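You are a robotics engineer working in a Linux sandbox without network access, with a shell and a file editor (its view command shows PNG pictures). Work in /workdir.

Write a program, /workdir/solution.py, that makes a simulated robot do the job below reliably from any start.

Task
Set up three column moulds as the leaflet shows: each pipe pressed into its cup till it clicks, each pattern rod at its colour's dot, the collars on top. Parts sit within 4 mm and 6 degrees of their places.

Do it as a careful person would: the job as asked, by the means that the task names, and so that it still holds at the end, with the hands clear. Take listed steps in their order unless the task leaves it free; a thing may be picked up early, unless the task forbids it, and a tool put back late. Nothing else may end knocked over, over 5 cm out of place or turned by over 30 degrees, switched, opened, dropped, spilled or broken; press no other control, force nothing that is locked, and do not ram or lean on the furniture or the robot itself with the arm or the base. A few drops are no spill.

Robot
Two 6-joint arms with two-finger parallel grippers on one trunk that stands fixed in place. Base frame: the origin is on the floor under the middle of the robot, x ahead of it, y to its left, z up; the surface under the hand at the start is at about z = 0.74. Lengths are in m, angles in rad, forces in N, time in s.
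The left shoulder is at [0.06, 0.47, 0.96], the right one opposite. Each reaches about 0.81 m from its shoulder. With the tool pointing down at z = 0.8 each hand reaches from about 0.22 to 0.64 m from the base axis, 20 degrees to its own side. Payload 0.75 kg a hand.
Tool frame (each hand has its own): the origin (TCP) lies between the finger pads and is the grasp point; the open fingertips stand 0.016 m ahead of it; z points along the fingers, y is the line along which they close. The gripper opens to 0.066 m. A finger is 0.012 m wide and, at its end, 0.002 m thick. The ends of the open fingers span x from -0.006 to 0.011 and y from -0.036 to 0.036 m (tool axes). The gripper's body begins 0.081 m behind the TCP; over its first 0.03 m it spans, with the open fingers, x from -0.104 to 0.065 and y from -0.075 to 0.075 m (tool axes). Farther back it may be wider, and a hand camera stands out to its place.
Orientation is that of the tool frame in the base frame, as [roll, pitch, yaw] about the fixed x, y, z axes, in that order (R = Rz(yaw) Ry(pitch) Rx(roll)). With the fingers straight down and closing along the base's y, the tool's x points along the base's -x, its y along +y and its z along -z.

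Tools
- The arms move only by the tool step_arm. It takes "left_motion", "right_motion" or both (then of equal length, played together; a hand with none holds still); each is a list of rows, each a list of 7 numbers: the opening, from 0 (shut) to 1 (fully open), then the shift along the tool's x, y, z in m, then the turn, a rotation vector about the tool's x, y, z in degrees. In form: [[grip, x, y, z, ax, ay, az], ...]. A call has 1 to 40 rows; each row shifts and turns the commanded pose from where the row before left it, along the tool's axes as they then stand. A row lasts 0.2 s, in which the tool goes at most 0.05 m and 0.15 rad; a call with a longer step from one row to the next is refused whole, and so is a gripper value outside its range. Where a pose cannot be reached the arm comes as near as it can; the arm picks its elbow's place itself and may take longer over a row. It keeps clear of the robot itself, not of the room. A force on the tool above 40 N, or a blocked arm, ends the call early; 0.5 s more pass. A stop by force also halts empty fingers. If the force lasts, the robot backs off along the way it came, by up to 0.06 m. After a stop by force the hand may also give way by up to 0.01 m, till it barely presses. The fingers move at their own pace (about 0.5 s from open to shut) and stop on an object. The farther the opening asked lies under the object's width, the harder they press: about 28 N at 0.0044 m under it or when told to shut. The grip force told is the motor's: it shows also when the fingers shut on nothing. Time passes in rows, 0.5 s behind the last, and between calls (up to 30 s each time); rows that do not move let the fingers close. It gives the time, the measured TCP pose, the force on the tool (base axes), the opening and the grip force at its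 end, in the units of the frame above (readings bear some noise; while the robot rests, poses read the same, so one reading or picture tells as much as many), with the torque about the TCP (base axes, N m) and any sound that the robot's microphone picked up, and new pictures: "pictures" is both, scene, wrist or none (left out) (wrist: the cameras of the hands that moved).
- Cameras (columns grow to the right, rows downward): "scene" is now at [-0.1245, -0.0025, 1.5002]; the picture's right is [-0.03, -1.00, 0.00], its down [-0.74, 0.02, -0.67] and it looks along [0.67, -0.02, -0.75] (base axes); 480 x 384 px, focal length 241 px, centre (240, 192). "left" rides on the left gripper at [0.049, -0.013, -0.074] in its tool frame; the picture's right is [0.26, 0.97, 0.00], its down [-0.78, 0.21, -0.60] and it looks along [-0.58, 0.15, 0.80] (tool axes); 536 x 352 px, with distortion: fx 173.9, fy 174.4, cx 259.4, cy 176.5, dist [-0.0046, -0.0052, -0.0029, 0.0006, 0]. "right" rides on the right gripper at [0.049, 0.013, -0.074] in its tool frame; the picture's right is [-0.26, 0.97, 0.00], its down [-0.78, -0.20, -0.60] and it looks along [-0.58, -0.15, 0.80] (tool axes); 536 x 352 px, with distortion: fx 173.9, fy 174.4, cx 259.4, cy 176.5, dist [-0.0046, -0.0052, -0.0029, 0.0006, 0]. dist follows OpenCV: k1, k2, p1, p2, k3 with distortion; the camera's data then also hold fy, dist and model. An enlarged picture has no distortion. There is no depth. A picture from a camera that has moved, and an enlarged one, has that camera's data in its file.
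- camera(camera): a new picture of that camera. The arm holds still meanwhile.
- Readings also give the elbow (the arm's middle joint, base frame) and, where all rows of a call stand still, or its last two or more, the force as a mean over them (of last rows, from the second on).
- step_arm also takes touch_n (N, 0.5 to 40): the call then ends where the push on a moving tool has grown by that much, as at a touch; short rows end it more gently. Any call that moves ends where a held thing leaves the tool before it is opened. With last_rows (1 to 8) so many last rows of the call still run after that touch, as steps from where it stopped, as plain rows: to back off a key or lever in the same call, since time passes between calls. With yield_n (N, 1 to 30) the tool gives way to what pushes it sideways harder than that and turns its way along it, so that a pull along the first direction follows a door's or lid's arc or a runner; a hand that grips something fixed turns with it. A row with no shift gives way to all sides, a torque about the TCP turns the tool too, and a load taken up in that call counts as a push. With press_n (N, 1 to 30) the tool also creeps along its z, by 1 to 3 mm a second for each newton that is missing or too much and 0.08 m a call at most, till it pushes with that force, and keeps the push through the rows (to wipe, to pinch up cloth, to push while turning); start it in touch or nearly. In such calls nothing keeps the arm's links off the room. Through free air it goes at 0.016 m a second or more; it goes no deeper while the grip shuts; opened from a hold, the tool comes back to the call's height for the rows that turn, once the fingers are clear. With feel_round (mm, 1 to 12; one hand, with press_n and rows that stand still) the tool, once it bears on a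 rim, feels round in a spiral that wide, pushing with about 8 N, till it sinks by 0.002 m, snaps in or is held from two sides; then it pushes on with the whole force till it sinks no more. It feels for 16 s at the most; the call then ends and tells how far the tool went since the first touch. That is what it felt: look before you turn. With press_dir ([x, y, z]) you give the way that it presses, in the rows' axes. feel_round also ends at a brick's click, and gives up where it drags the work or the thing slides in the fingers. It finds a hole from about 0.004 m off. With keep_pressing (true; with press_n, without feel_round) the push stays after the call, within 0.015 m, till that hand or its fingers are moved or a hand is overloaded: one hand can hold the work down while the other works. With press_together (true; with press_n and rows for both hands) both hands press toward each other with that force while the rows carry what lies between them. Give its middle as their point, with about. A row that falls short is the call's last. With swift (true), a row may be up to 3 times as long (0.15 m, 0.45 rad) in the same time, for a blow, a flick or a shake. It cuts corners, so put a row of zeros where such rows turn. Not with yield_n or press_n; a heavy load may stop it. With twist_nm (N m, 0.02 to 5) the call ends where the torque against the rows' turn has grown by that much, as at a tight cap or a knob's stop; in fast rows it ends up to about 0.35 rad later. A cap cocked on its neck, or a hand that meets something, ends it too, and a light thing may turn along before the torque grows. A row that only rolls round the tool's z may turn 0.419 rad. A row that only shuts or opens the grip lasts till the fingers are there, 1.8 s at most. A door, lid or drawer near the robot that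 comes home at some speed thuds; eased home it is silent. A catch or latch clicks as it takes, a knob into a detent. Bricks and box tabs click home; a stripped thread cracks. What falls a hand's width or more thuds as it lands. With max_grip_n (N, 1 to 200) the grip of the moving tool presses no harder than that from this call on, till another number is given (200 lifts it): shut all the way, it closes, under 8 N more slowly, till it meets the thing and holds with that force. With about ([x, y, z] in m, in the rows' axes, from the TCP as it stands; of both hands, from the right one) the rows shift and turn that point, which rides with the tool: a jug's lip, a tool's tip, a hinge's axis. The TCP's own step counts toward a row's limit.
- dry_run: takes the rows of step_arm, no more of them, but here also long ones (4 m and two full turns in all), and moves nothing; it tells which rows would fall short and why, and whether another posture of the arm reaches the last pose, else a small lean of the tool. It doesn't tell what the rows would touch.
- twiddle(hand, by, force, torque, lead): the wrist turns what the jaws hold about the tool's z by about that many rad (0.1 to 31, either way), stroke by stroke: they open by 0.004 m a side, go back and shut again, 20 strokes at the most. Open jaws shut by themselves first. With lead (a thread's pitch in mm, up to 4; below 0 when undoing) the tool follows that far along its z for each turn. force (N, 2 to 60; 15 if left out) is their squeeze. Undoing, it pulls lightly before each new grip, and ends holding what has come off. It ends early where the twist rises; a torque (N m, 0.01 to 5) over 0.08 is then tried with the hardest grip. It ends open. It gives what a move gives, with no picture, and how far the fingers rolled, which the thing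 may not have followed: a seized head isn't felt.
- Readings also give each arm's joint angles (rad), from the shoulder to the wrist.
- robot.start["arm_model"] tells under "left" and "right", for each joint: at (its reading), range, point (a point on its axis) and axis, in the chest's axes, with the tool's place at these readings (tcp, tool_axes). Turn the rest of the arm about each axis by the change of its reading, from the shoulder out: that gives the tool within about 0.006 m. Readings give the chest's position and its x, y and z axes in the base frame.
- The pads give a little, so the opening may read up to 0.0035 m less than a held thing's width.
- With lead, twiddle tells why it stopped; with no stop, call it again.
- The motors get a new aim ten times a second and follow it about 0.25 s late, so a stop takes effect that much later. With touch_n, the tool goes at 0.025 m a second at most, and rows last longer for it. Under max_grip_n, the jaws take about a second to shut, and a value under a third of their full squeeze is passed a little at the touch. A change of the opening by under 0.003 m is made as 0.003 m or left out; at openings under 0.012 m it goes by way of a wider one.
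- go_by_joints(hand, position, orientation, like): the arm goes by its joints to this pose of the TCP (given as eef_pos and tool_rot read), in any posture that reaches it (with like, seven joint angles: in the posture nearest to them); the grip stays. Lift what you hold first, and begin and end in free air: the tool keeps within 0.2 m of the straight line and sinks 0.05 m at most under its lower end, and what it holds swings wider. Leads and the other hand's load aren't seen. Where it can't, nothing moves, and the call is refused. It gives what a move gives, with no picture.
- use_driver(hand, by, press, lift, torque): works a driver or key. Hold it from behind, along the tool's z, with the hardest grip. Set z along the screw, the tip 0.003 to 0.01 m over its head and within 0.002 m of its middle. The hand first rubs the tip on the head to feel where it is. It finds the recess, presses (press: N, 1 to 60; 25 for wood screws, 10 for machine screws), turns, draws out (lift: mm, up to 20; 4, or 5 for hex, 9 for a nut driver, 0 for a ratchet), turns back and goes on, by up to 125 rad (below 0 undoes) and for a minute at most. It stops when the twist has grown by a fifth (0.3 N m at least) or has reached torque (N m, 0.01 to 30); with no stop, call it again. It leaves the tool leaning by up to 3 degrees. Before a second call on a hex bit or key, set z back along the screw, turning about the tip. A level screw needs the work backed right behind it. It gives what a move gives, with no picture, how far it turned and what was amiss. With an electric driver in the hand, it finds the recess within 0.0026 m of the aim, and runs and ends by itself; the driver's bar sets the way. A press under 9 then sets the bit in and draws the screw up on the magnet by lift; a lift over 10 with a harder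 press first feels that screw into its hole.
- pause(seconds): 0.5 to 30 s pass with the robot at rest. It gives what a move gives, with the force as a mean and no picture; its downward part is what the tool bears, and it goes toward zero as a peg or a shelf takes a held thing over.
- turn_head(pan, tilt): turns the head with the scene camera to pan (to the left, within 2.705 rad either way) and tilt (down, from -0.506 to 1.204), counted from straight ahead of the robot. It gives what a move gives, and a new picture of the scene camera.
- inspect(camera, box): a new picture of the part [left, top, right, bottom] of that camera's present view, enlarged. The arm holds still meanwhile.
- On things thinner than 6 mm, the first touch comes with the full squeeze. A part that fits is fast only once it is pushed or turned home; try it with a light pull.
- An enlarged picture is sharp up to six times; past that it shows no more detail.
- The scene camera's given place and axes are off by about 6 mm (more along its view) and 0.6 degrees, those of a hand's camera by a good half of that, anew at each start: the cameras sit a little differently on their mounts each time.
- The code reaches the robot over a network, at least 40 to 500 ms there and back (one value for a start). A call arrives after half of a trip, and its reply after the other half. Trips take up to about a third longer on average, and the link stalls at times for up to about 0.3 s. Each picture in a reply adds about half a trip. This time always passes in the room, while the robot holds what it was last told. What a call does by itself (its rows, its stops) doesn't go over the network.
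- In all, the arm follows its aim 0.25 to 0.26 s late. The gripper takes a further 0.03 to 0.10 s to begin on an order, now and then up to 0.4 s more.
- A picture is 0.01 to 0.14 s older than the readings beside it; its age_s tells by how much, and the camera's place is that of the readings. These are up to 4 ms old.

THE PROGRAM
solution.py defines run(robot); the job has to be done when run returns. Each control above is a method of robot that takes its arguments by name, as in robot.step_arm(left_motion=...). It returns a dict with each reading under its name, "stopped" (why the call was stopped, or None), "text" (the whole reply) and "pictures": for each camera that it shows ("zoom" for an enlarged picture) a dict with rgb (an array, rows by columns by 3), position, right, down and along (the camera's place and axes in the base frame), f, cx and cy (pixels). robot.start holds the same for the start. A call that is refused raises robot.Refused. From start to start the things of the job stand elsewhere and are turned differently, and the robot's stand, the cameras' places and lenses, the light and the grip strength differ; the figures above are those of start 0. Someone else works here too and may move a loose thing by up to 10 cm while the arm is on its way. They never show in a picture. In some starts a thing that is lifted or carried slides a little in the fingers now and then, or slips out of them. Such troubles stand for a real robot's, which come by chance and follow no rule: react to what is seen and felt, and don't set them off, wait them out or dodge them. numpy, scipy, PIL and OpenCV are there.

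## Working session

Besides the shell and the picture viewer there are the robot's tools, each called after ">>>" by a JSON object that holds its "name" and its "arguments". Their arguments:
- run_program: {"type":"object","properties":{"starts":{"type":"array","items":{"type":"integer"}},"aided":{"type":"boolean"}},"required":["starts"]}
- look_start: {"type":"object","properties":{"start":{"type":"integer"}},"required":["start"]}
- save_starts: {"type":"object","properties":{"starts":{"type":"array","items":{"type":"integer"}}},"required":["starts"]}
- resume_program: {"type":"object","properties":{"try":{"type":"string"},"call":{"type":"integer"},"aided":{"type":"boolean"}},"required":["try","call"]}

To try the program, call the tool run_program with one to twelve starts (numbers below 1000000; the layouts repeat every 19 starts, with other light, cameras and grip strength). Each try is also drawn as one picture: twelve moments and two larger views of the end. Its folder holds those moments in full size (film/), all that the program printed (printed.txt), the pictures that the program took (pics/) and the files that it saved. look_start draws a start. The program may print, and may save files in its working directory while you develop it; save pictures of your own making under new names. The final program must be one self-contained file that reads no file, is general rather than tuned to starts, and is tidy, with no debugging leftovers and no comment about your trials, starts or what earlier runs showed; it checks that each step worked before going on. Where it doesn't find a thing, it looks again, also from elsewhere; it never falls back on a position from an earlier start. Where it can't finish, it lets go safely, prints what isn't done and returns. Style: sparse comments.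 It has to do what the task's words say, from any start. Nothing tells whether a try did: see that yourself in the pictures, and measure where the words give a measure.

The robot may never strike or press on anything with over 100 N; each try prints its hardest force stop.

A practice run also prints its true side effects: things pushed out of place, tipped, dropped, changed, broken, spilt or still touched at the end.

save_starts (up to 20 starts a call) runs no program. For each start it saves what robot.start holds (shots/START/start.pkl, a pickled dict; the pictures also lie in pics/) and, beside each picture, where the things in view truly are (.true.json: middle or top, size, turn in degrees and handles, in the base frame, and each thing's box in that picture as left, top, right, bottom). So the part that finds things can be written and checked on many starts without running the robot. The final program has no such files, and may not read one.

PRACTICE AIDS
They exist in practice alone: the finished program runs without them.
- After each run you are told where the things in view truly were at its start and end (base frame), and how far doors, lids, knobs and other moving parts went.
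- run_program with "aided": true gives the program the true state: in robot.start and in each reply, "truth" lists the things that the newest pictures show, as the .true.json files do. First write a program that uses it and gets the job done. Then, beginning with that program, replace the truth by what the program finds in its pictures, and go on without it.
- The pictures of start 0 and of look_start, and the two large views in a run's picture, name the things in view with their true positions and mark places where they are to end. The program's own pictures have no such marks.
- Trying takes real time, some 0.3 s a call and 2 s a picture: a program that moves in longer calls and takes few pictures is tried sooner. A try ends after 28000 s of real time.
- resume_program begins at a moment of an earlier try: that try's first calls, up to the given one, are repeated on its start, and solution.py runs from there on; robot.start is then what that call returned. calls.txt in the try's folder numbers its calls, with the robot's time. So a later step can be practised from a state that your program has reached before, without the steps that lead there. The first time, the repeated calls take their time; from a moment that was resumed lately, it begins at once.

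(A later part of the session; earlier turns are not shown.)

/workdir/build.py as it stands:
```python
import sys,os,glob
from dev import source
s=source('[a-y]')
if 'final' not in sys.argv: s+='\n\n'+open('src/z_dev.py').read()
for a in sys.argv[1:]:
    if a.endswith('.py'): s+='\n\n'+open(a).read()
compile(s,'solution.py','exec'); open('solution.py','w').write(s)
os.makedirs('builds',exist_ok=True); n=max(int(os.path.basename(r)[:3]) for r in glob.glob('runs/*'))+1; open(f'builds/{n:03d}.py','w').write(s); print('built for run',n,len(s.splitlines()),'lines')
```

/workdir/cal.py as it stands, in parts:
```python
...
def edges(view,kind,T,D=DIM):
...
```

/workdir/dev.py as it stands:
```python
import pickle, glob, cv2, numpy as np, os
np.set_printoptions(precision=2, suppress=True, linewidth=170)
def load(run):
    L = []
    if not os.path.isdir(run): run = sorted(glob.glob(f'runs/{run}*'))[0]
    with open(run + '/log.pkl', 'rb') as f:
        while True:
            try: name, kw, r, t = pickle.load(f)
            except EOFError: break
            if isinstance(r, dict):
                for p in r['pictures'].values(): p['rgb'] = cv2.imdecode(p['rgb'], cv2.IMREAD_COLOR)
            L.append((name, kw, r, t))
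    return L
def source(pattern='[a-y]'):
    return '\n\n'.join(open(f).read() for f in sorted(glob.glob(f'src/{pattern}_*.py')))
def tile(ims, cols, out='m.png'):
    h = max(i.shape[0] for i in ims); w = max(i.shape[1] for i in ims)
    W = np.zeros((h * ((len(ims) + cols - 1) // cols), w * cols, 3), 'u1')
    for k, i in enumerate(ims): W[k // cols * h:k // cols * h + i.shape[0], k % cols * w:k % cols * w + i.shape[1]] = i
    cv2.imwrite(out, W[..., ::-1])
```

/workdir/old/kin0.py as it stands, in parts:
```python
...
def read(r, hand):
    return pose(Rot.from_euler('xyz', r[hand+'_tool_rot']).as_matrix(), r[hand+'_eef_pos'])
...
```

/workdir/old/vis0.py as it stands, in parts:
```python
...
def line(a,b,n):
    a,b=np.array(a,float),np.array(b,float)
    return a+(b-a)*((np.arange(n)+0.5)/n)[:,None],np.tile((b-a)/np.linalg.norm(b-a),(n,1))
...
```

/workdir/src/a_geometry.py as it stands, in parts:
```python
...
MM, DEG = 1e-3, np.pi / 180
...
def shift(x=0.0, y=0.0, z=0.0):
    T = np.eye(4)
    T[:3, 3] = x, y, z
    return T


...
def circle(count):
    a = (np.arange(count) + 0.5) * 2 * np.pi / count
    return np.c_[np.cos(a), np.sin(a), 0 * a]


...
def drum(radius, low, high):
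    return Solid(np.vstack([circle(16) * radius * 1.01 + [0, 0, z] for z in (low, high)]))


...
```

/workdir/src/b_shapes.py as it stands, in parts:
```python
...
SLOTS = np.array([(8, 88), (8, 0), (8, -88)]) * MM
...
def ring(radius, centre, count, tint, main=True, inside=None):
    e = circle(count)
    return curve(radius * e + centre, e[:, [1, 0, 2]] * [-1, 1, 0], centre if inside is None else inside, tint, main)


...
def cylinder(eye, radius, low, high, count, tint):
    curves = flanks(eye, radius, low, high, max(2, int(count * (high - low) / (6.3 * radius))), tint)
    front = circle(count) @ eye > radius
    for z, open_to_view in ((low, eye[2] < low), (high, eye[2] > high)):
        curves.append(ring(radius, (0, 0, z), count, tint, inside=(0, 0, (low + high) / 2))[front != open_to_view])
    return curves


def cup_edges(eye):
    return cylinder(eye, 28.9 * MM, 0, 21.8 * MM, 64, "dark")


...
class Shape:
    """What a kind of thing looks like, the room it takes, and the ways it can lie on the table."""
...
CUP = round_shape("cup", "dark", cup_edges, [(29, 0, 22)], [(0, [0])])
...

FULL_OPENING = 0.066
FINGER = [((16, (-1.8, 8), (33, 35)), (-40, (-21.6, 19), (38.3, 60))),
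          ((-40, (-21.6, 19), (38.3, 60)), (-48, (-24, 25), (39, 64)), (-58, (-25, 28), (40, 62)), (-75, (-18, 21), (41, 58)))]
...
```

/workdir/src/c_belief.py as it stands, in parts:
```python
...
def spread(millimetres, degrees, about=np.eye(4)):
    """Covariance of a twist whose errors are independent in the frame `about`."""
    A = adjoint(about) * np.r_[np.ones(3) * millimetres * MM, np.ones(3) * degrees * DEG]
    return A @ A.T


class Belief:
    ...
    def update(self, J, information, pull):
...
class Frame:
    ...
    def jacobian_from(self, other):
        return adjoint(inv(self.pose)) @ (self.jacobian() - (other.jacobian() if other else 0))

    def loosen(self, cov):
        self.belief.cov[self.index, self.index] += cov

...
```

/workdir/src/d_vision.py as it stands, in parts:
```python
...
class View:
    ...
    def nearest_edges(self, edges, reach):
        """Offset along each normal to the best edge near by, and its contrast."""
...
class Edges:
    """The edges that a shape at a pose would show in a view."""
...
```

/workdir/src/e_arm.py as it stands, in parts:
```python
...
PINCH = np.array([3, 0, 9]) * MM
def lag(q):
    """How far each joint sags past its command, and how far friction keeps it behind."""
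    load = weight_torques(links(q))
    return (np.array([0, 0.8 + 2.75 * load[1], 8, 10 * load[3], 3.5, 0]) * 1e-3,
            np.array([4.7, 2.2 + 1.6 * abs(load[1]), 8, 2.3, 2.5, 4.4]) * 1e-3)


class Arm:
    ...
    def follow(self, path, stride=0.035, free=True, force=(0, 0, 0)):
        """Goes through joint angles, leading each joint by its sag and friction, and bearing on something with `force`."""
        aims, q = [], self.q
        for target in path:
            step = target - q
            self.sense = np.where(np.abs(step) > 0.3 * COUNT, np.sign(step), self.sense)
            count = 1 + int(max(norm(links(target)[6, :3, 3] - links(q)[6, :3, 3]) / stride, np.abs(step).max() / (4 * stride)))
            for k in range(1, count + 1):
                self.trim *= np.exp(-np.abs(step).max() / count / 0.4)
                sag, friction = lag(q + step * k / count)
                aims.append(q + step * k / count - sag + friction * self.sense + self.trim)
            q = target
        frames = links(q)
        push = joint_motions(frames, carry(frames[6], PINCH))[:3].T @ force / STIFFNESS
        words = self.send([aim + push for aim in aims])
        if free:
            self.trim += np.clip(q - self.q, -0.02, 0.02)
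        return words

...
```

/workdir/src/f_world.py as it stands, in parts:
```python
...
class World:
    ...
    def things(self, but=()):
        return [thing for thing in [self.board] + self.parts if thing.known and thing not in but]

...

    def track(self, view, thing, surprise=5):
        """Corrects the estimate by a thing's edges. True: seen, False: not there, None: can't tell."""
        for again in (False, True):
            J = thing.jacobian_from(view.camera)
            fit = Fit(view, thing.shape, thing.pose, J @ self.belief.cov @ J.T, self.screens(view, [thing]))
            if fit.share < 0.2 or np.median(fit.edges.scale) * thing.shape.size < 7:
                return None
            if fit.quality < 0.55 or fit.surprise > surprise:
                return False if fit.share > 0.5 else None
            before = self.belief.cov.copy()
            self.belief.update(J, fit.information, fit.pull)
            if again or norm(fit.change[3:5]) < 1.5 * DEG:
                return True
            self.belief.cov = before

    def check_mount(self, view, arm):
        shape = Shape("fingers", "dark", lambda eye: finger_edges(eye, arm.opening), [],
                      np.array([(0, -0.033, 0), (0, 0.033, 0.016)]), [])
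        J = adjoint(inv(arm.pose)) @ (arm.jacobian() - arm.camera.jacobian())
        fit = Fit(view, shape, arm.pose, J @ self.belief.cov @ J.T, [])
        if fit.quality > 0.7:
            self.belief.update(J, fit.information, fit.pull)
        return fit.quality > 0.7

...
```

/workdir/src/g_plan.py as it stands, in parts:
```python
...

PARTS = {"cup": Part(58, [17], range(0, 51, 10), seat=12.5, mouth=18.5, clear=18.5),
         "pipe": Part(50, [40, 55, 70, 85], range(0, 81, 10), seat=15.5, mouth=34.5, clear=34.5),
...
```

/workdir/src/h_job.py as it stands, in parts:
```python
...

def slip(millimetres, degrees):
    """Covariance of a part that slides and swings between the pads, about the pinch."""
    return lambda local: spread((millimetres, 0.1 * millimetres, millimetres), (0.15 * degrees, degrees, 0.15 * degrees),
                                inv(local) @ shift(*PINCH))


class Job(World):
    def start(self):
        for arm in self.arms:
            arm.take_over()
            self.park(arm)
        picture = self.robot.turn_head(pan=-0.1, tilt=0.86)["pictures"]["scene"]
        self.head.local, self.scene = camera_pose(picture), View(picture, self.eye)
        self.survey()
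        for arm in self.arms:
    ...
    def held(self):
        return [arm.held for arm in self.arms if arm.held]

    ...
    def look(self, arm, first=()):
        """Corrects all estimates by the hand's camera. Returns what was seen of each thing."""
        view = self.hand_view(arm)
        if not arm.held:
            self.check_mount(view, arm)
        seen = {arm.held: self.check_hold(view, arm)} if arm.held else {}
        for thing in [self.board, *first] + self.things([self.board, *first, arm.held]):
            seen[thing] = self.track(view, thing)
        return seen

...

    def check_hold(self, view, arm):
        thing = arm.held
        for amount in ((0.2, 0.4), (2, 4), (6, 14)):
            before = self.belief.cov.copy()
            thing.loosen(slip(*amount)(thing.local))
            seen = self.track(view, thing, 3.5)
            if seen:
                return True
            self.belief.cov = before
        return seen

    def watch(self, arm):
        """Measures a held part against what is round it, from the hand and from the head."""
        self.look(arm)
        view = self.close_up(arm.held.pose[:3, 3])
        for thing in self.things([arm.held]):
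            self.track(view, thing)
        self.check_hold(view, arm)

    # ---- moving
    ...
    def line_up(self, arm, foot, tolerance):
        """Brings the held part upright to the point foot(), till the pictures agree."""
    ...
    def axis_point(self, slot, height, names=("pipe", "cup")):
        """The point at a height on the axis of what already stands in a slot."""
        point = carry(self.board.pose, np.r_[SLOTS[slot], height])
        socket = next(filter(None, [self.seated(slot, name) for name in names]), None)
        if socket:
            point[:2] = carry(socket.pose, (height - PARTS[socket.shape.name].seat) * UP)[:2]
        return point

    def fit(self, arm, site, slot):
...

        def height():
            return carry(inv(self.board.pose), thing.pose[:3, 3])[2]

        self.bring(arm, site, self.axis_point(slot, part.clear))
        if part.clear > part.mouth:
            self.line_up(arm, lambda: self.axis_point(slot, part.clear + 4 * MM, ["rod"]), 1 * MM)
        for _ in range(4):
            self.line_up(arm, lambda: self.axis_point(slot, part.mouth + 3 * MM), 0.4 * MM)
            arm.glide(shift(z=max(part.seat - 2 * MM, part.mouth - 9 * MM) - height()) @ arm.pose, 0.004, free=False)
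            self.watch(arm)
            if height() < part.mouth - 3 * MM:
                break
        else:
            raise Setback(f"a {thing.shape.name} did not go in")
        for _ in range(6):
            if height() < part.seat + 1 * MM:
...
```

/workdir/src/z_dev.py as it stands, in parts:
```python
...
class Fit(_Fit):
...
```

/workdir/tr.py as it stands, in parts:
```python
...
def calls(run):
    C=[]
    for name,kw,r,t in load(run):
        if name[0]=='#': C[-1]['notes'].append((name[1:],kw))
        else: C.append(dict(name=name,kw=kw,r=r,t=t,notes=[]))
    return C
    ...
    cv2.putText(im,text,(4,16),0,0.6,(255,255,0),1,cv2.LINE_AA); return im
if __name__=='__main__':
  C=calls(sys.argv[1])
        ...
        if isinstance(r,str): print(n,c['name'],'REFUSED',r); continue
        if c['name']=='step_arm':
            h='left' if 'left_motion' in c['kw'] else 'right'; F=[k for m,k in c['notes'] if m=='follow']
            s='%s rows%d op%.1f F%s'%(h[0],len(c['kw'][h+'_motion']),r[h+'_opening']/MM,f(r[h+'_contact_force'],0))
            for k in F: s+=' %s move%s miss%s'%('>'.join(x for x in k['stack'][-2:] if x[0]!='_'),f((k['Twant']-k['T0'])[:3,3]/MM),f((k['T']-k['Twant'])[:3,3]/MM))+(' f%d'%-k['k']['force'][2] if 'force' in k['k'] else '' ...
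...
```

View /workdir/m.png

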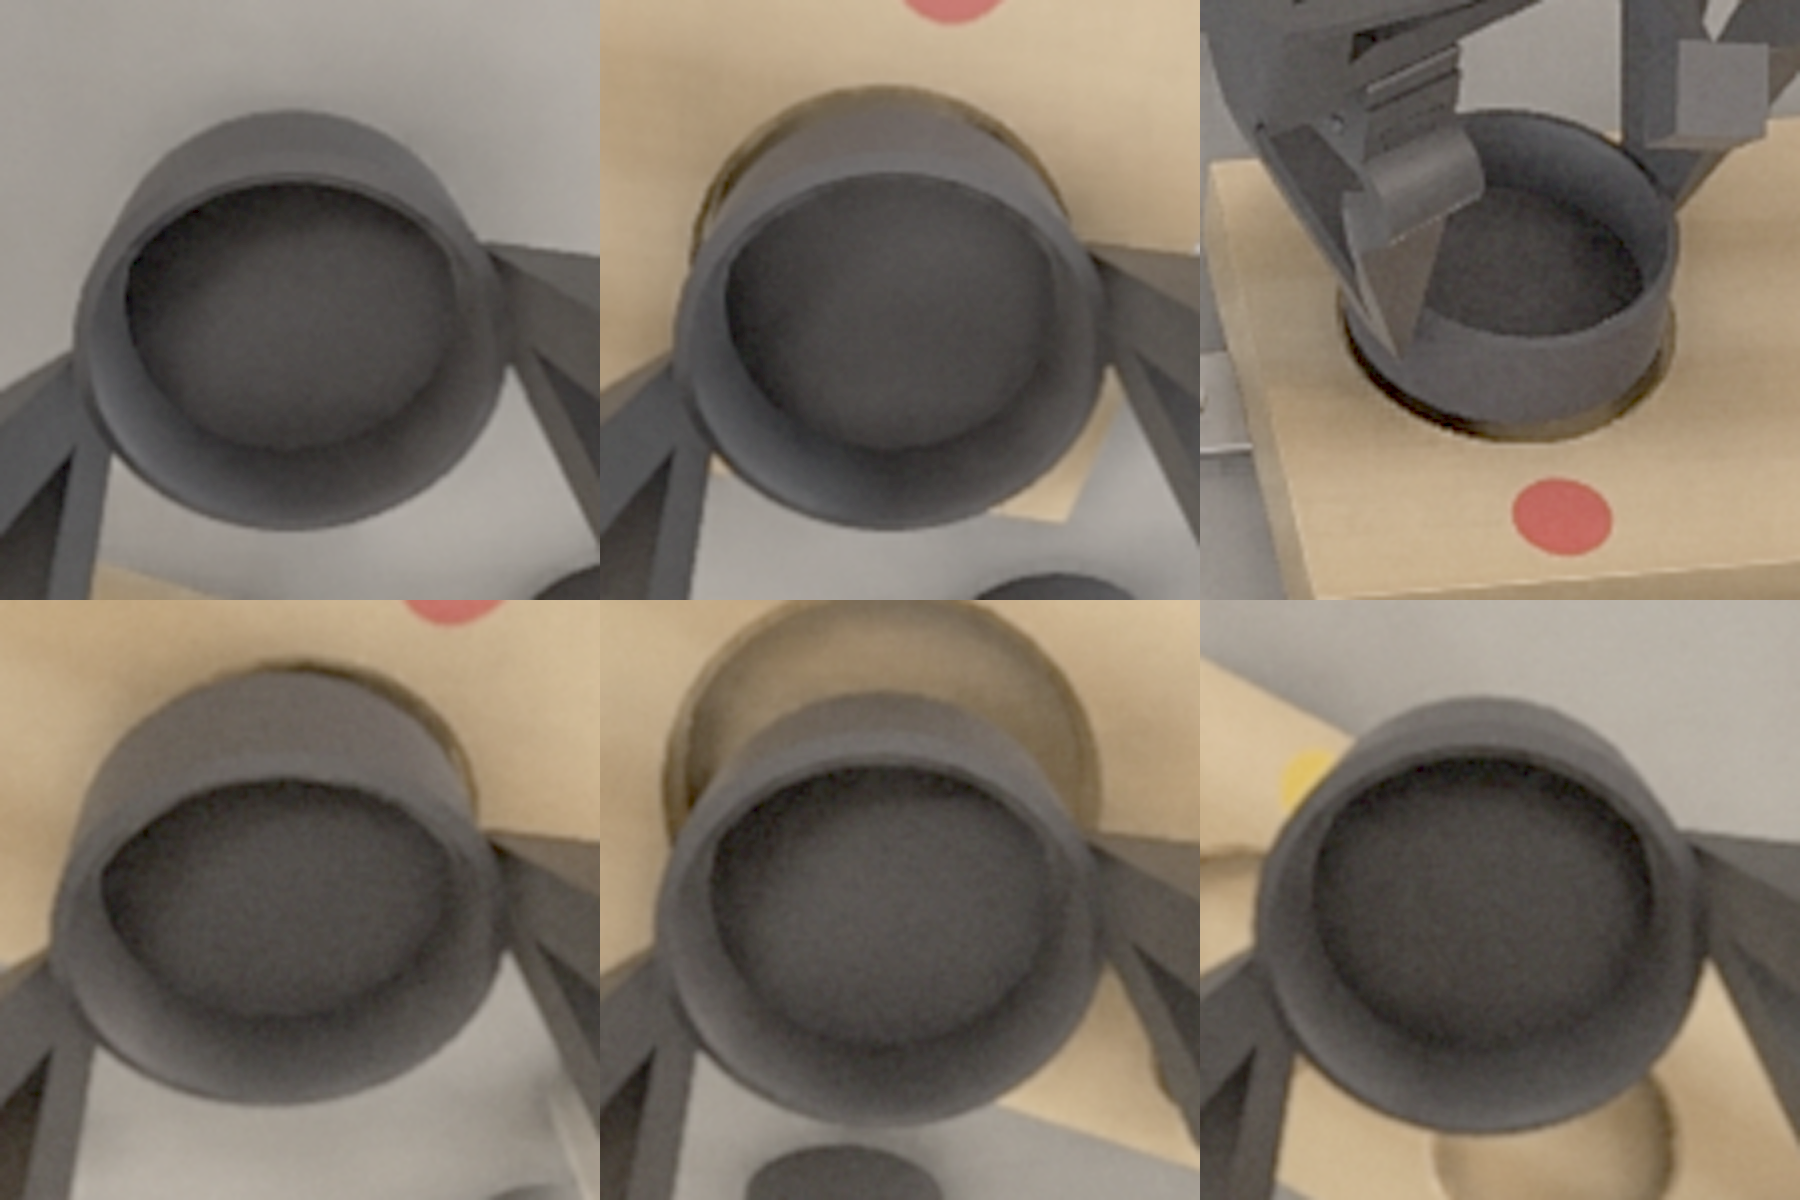

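```bash
cd /workdir && export OMP_NUM_THREADS=1 && cat plot.py | head -30; cat > t_lag.py <<'E'
from tr import *
exec(source('[b-e]'))
def data(runs):
    D=[]
    for ri,run in enumerate(runs):
        for n,c in enumerate(calls(run)):
            for m,k in c['notes']:
                if m=='follow' and c['name']=='step_arm':
                    F=c['r'][k['arm']+'_contact_force']; D.append(dict(k,run=ri,n=n,F=np.array(F)))
    return D
if __name__=='__main__':
  D=data(sys.argv[1:]); W=np.full((2*420,3*600,3),255,'u1')
  for j in range(6):
    ox,oy=j%3*600,j//3*420
    cv2.line(W,(ox,oy+210),(ox+590,oy+210),(0,0,0)); cv2.line(W,(ox+300,oy),(ox+300,oy+410),(0,0,0)); cv2.putText(W,'j%d'%j,(ox+5,oy+20),0,.6,(0,0,0))
    for v in(-20,-10,10,20): cv2.line(W,(ox,oy+210-v*8),(ox+590,oy+210-v*8),(220,220,220))
    for d in D:
        if abs(d['F'][2])>5 or not d['k'].get('free',True): continue
        sag,fr=lag(d['q']); dq=(d['q']-d['q0'])[j]/MM; e=(d['q']-d['aim']-sag)[j]/MM
        x=np.sign(dq)*np.log1p(abs(dq)/2)*48
        cv2.circle(W,(int(ox+300+x),int(oy+210-e*8)),3,[(255,0,0),(0,160,0),(0,0,255),(0,0,0),(200,0,200),(0,180,180)][(d['run']*2+(d['arm']=='left'))%6],-1)
  cv2.imwrite('m.png',W)
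E
python3 t_lag.py 009_start6 009_start3
```

```text
import numpy as np, cv2
COL=[(200,0,0),(0,140,0),(0,0,220),(180,0,180),(0,160,160),(0,0,0),(120,120,0)]
def panel(series,title='',w=400,h=260,line=True):
    im=np.full((h,w,3),255,'u1')
    xs=np.concatenate([np.asarray(s[0],float) for s in series]); ys=np.concatenate([np.asarray(s[1],float) for s in series])
    x0,x1,y0,y1=xs.min(),xs.max()+1e-9,ys.min(),ys.max()+1e-9
    f=lambda x,y:(int(45+(x-x0)/(x1-x0)*(w-55)),int(h-20-(y-y0)/(y1-y0)*(h-40)))
    if y0<0<y1: cv2.line(im,f(x0,0),f(x1,0),(200,200,200))
    if x0<0<x1: cv2.line(im,f(0,y0),f(0,y1),(200,200,200))
    for k,(x,y) in enumerate(series):
        P=[f(a,b) for a,b in zip(x,y)]
        for i,p in enumerate(P):
            cv2.circle(im,p,2,COL[k%7],-1)
            if line and i: cv2.line(im,P[i-1],p,COL[k%7],1,cv2.LINE_AA)
    for t,p in ((f'{y1:.3g}',(0,25)),(f'{y0:.3g}',(0,h-20)),(f'{x0:.3g}',(40,h-4)),(f'{x1:.3g}',(w-50,h-4)),(title,(60,12))):
        cv2.putText(im,t,p,0,0.4,(0,0,0),1,cv2.LINE_AA)
    return im
def grid(ps,cols,out='m.png'):
    while len(ps)%cols: ps.append(np.full_like(ps[0],255))
    cv2.imwrite(out,np.vstack([np.hstack(ps[i:i+cols]) for i in range(0,len(ps),cols)]))
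```

View /workdir/m.png

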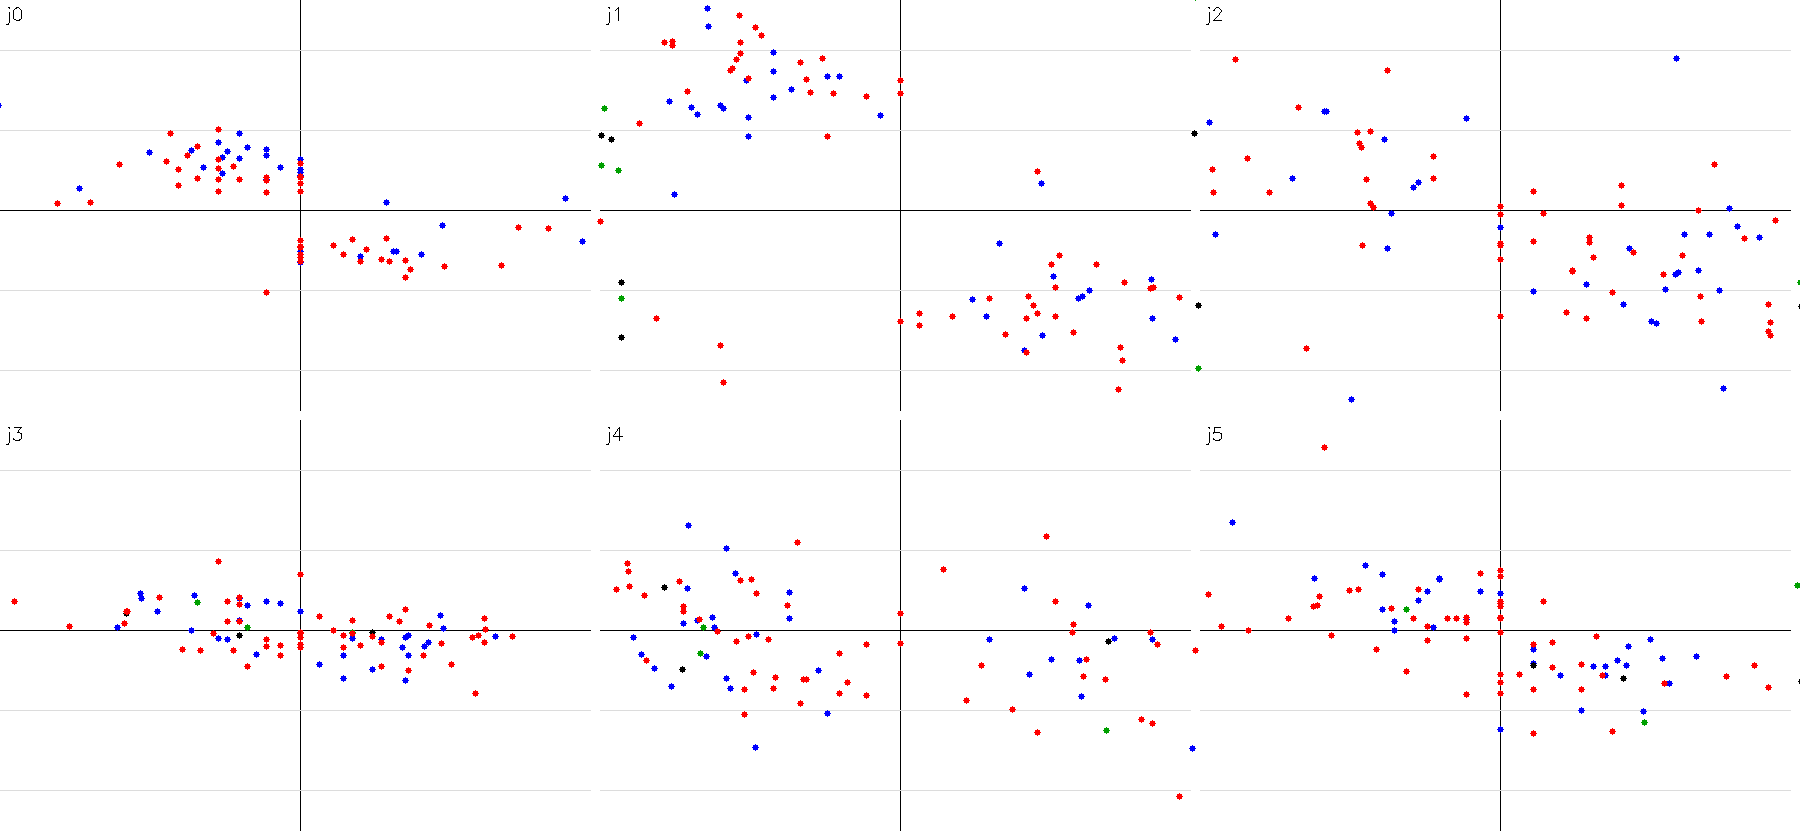

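```bash
cd /workdir && export OMP_NUM_THREADS=1 && cat > ed.py <<'E'
def sub(fn,a,b):
    import glob
    fn=glob.glob(f'/workdir/src/{fn}_*.py')[0] if len(fn)==1 else fn
    s=open(fn).read(); assert s.count(a)==1,(fn,a,s.count(a)); open(fn,'w').write(s.replace(a,b))
def between(fn,a,b,new):
    import glob
    fn=glob.glob(f'/workdir/src/{fn}_*.py')[0] if len(fn)==1 else fn
    s=open(fn).read(); assert s.count(a)==1,(fn,a,s.count(a)); i=s.index(a); j=s.index(b,i+1) if b else len(s); open(fn,'w').write(s[:i]+new+s[j:])
E
cat > t_rim.py <<'E'
from tr import *
import types
exec(source('[b-f]'))
def views(run,idx,held=None,nmax=10**9):
    for n,c in enumerate(calls(run)[:nmax]):
        if c['name'] in('camera','inspect'):
            T={k['i']:k for m,k in c['notes'] if m=='track'}; p=list(c['r']['pictures'].values())[0]
            for i,k in T.items():
                if i in idx and k['r'] and k['q']>0.9 and tuple(k['size'])==p['rgb'].shape[1::-1]:
                    yield n,c['name'],View(p,types.SimpleNamespace(pose=k['cam'])),k
if __name__=='__main__':
  for run in('009_start6','009_start3'):
    for n,name,v,k in views(run,(7,8,9),nmax=80):
        sh=Shape('x','dark',lambda eye:[ring(26*MM,(0,0,21.8*MM),48,'dark')[circle(48)@eye>26*MM+0.15*eye[2]]],[],CUP.points,[])
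        e=Edges(v,sh,k['pose'],[])
        if len(e.uv)<4 or np.median(e.scale)<1200: continue
        off,con=v.nearest_edges(e,3); print(run,n,name,len(off),'scale %.1f'%(np.median(e.scale)/1e3),'off mm %.2f +- %.2f'%(np.median(off/e.scale)/MM,np.std(off/e.scale)/MM),'con',np.percentile(con,[10,50]).round())
E
python3 t_rim.py | awk 'NR%3==0' | head -24
```

```text
009_start6 21 camera 6 scale 2.1 off mm 0.74 +- 0.49 con [16. 17.]
009_start6 26 camera 9 scale 2.3 off mm -0.40 +- 0.50 con [21. 24.]
009_start6 29 inspect 20 scale 1.5 off mm 0.92 +- 0.36 con [15. 21.]
009_start6 34 camera 6 scale 3.9 off mm 0.78 +- 0.17 con [26. 35.]
009_start6 38 inspect 21 scale 1.3 off mm 0.85 +- 0.63 con [17. 22.]
009_start6 41 inspect 20 scale 1.5 off mm 0.67 +- 0.43 con [17. 22.]
009_start6 46 camera 19 scale 1.3 off mm 0.95 +- 0.45 con [10. 20.]
009_start6 47 inspect 20 scale 1.5 off mm 0.69 +- 0.46 con [15. 22.]
009_start6 50 inspect 21 scale 1.3 off mm 1.02 +- 0.68 con [13. 19.]
009_start6 52 camera 9 scale 3.9 off mm 0.79 +- 0.09 con [19. 26.]
009_start6 55 camera 19 scale 1.4 off mm 1.01 +- 0.40 con [16. 19.]
009_start6 56 inspect 20 scale 1.5 off mm 0.69 +- 0.36 con [14. 22.]
009_start6 59 inspect 21 scale 1.3 off mm 0.99 +- 0.66 con [17. 22.]
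009_start6 62 inspect 21 scale 1.3 off mm 0.98 +- 0.73 con [ 6. 20.]
009_start6 65 inspect 20 scale 1.5 off mm 0.72 +- 0.38 con [15. 22.]
009_start6 71 inspect 21 scale 1.3 off mm 1.02 +- 0.38 con [11. 21.]
009_start6 73 camera 12 scale 3.1 off mm 0.83 +- 0.22 con [22. 33.]
009_start6 76 camera 19 scale 1.4 off mm 1.01 +- 0.52 con [12. 19.]
009_start6 77 inspect 20 scale 1.5 off mm 0.85 +- 0.39 con [15. 24.]
009_start3 20 camera 19 scale 1.3 off mm 0.85 +- 1.03 con [1. 5.]
009_start3 23 camera 13 scale 2.6 off mm 0.12 +- 0.35 con [15. 20.]
009_start3 28 camera 5 scale 3.5 off mm 0.09 +- 0.31 con [18. 28.]
009_start3 34 camera 5 scale 4.1 off mm 0.25 +- 0.28 con [24. 27.]
009_start3 38 inspect 20 scale 1.5 off mm 0.66 +- 0.53 con [23. 30.]
```

```bash
cd /workdir && export OMP_NUM_THREADS=1 && python3 - <<'E'
from ed import *
sub('b','''    return cylinder(eye, 28.9 * MM, 0, 21.8 * MM, 64, "dark")
''','''    lip = ring(26.7 * MM, (0, 0, 21.8 * MM), 56, "dark")[circle(56) @ eye > 26 * MM + 0.12 * eye[2]]
    return cylinder(eye, 28.9 * MM, 0, 21.8 * MM, 64, "dark") + [lip]
''')
sub('b','FULL_OPENING = 0.066\n','RECESS_SHADOW = drum(34 * MM, 10 * MM, 25 * MM)\n\nFULL_OPENING = 0.066\n')
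between('f','    def track(self','    def check_mount','''    def fit_to(self, view, thing, slack=0):
        J, screens = thing.jacobian_from(view.camera), self.screens(view, [thing])
        if thing.shape is CUP and self.board.known:
            screens += [(RECESS_SHADOW, self.board.pose @ shift(*slot)) for slot in SLOTS]
        return Fit(view, thing.shape, thing.pose, J @ self.belief.cov @ J.T + slack, screens)

    def track(self, view, thing):
        """Corrects the estimate by a thing's edges. True: seen, False: not there, None: can't tell."""
        for again in (False, True):
            fit = self.fit_to(view, thing)
            if fit.share < 0.2 or np.median(fit.edges.scale) * thing.shape.size < 7:
                return None
            if fit.quality < 0.55 or fit.surprise > 5:
                return False if fit.share > 0.5 else None
            before = self.belief.cov.copy()
            self.belief.update(thing.jacobian_from(view.camera), fit.information, fit.pull)
            if again or norm(fit.change[3:5]) < 1.5 * DEG:
                return True
            self.belief.cov = before

    def follow_shift(self, view, thing, slacks):
        """Tracks a thing that may have shifted; a wider slack has to explain the picture clearly better."""
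        best = -np.inf, slacks[0]
        for rank, slack in enumerate(slacks):
            fit = self.fit_to(view, thing, slack)
            if fit.share > 0.2 and (rank == 0 or fit.quality > 0.7):
                score = fit.quality - 0.1 * rank - 0.05 * max(fit.surprise - 2.5, 0)
                best = (score, slack) if score > best[0] else best
            if best[0] > 0.9 - 0.1 * rank:
                break
        thing.loosen(best[1])
        return self.track(view, thing)

''')
between('h','def slip(','class Job','''def slips(local):
    """Covariances of a part that slides and swings between the pads, from hardly to far."""
    pinch = inv(local) @ shift(*PINCH)
    return [spread(np.array([1, 0.1, 1]) * slide, np.array([0.1, 1, 0.1]) * swing, pinch)
            for slide, swing in ((0.1, 0.25), (1.5, 3), (5, 12))]


''')
sub('h','self.check_hold(view, arm)} if','self.follow_shift(view, arm.held, slips(arm.held.local))} if')
between('h','    def check_hold','    def watch','')
sub('h','''        for thing in self.things([arm.held]):
            self.track(view, thing)
        self.check_hold(view, arm)
''','''        for thing in self.things([arm.held]) + [arm.held]:
            self.track(view, thing)
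''')
sub('e','self.trim += np.clip(q - self.q, -0.02, 0.02)','self.trim = np.clip(self.trim + 0.7 * (q - self.q), -0.012, 0.012)')
sub('h',"self.line_up(arm, lambda: self.axis_point(slot, part.mouth + 3 * MM), 0.4 * MM)","self.line_up(arm, lambda: self.axis_point(slot, part.mouth + 4 * MM), 0.5 * MM)")
sub('g','seat=12.5, mouth=18.5, clear=18.5','seat=12, mouth=18.5, clear=18.5')
E
python3 build.py
```

```text
built for run 10 1326 lines
```

>>> {"name": "run_program", "arguments": {"starts": [6,3], "aided": true}}

```text
start 6: the program ran to its end; ended at 914 s after 714 calls; force stops 0; side effects: none; picture: runs/010_start6/film.png
truly, at the start (base frame, m): end cup middle [0.35, -0.234, 0.751], turned 116.0 degrees; red pattern rod middle [0.468, -0.529, 0.81], turned -87.0 degrees; pouring collar middle [0.422, -0.647, 0.754], turned -79.0 degrees; end cup middle [0.417, -0.096, 0.751], turned -105.0 degrees; blue pattern rod middle [0.634, -0.442, 0.81], turned 122.0 degrees; pouring collar middle [0.517, -0.621, 0.754], turned -75.0 degrees; end cup middle [0.624, -0.165, 0.751], turned 155.0 degrees; yellow pattern rod middle [0.279, -0.54, 0.81], turned 155.0 degrees; pouring collar middle [0.62, -0.562, 0.754], turned -118.0 degrees; mould pipe middle [0.429, 0.033, 0.765], turned 118.0 degrees; mould pipe middle [0.535, 0.012, 0.765], turned 16.0 degrees; mould pipe middle [0.627, 0.007, 0.765], turned -126.0 degrees; letter t middle [0.562, 0.124, 0.759], turned -90.0 degrees; brass letter holder middle [0.453, 0.25, 0.76], turned -90.0 degrees; letter r middle [0.562, 0.166, 0.759], turned -90.0 degrees; letter r middle [0.562, 0.208, 0.759], turned -90.0 degrees
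truly, at the end (base frame, m): end cup middle [0.519, -0.232, 0.763], turned 99.0 degrees; red pattern rod middle [0.52, -0.231, 0.827], turned -52.0 degrees; pouring collar middle [0.519, -0.407, 0.861], turned -33.0 degrees; end cup middle [0.519, -0.32, 0.763], turned -104.0 degrees; blue pattern rod middle [0.52, -0.32, 0.827], turned 142.0 degrees; pouring collar middle [0.518, -0.232, 0.861], turned -29.0 degrees; end cup middle [0.519, -0.408, 0.763], turned 180.0 degrees; yellow pattern rod middle [0.52, -0.408, 0.827], turned 180.0 degrees; pouring collar middle [0.519, -0.321, 0.861], turned -63.0 degrees; mould pipe middle [0.519, -0.232, 0.807], turned 97.0 degrees; mould pipe middle [0.519, -0.32, 0.807], turned -173.0 degrees; mould pipe middle [0.519, -0.408, 0.807], turned 34.0 degrees; rose lip balm middle [0.372, -0.754, 0.776], turned -90.0 degrees; honey lip balm middle [0.418, -0.754, 0.776], turned -40.0 degrees; honey lip balm middle [0.372, -0.8, 0.776], turned -90.0 degrees; mint lip balm middle [0.464, -0.754, 0.776], turned 10.0 degrees

start 3: the program ran to its end; ended at 681 s after 679 calls; force stops 0; side effects: none; picture: runs/010_start3/film.png
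truly, at the start (base frame, m): end cup middle [0.374, -0.123, 0.751], turned -85.0 degrees; red pattern rod middle [0.521, -0.357, 0.81], turned 32.0 degrees; pouring collar middle [0.305, -0.434, 0.754], turned 133.0 degrees; end cup middle [0.41, -0.033, 0.751], turned 76.0 degrees; blue pattern rod middle [0.652, -0.333, 0.81], turned -128.0 degrees; pouring collar middle [0.476, -0.446, 0.754], turned 175.0 degrees; end cup middle [0.637, -0.128, 0.751], turned -141.0 degrees; yellow pattern rod middle [0.388, -0.313, 0.81], turned -123.0 degrees; pouring collar middle [0.637, -0.445, 0.754], turned -141.0 degrees; mould pipe middle [0.336, 0.135, 0.765], turned 31.0 degrees; mould pipe middle [0.555, 0.046, 0.79], turned -100.0 degrees; mould pipe middle [0.634, 0.073, 0.79], turned -91.0 degrees
truly, at the end (base frame, m): end cup middle [0.518, -0.082, 0.763], turned -78.0 degrees; red pattern rod middle [0.518, -0.082, 0.827], turned 56.0 degrees; pouring collar middle [0.518, -0.258, 0.861], turned 33.0 degrees; end cup middle [0.519, -0.17, 0.763], turned 121.0 degrees; blue pattern rod middle [0.52, -0.169, 0.827], turned -107.0 degrees; pouring collar middle [0.518, -0.17, 0.861], turned -110.0 degrees; end cup middle [0.519, -0.258, 0.763], turned 138.0 degrees; yellow pattern rod middle [0.52, -0.257, 0.827], turned -123.0 degrees; pouring collar middle [0.517, -0.083, 0.861], turned -109.0 degrees; mould pipe middle [0.519, -0.17, 0.807], turned -68.0 degrees; mould pipe middle [0.518, -0.082, 0.807], turned -149.0 degrees; mould pipe middle [0.519, -0.258, 0.807], turned -106.0 degrees; rose lip balm middle [0.372, -0.604, 0.776], turned -90.0 degrees; honey lip balm middle [0.372, -0.65, 0.776], turned -90.0 degrees; mint lip balm middle [0.372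, -0.696, 0.776], turned -40.0 degrees; honey lip balm middle [0.418, -0.604, 0.776], turned -40.0 degrees
setback: a collar is not where it was
```

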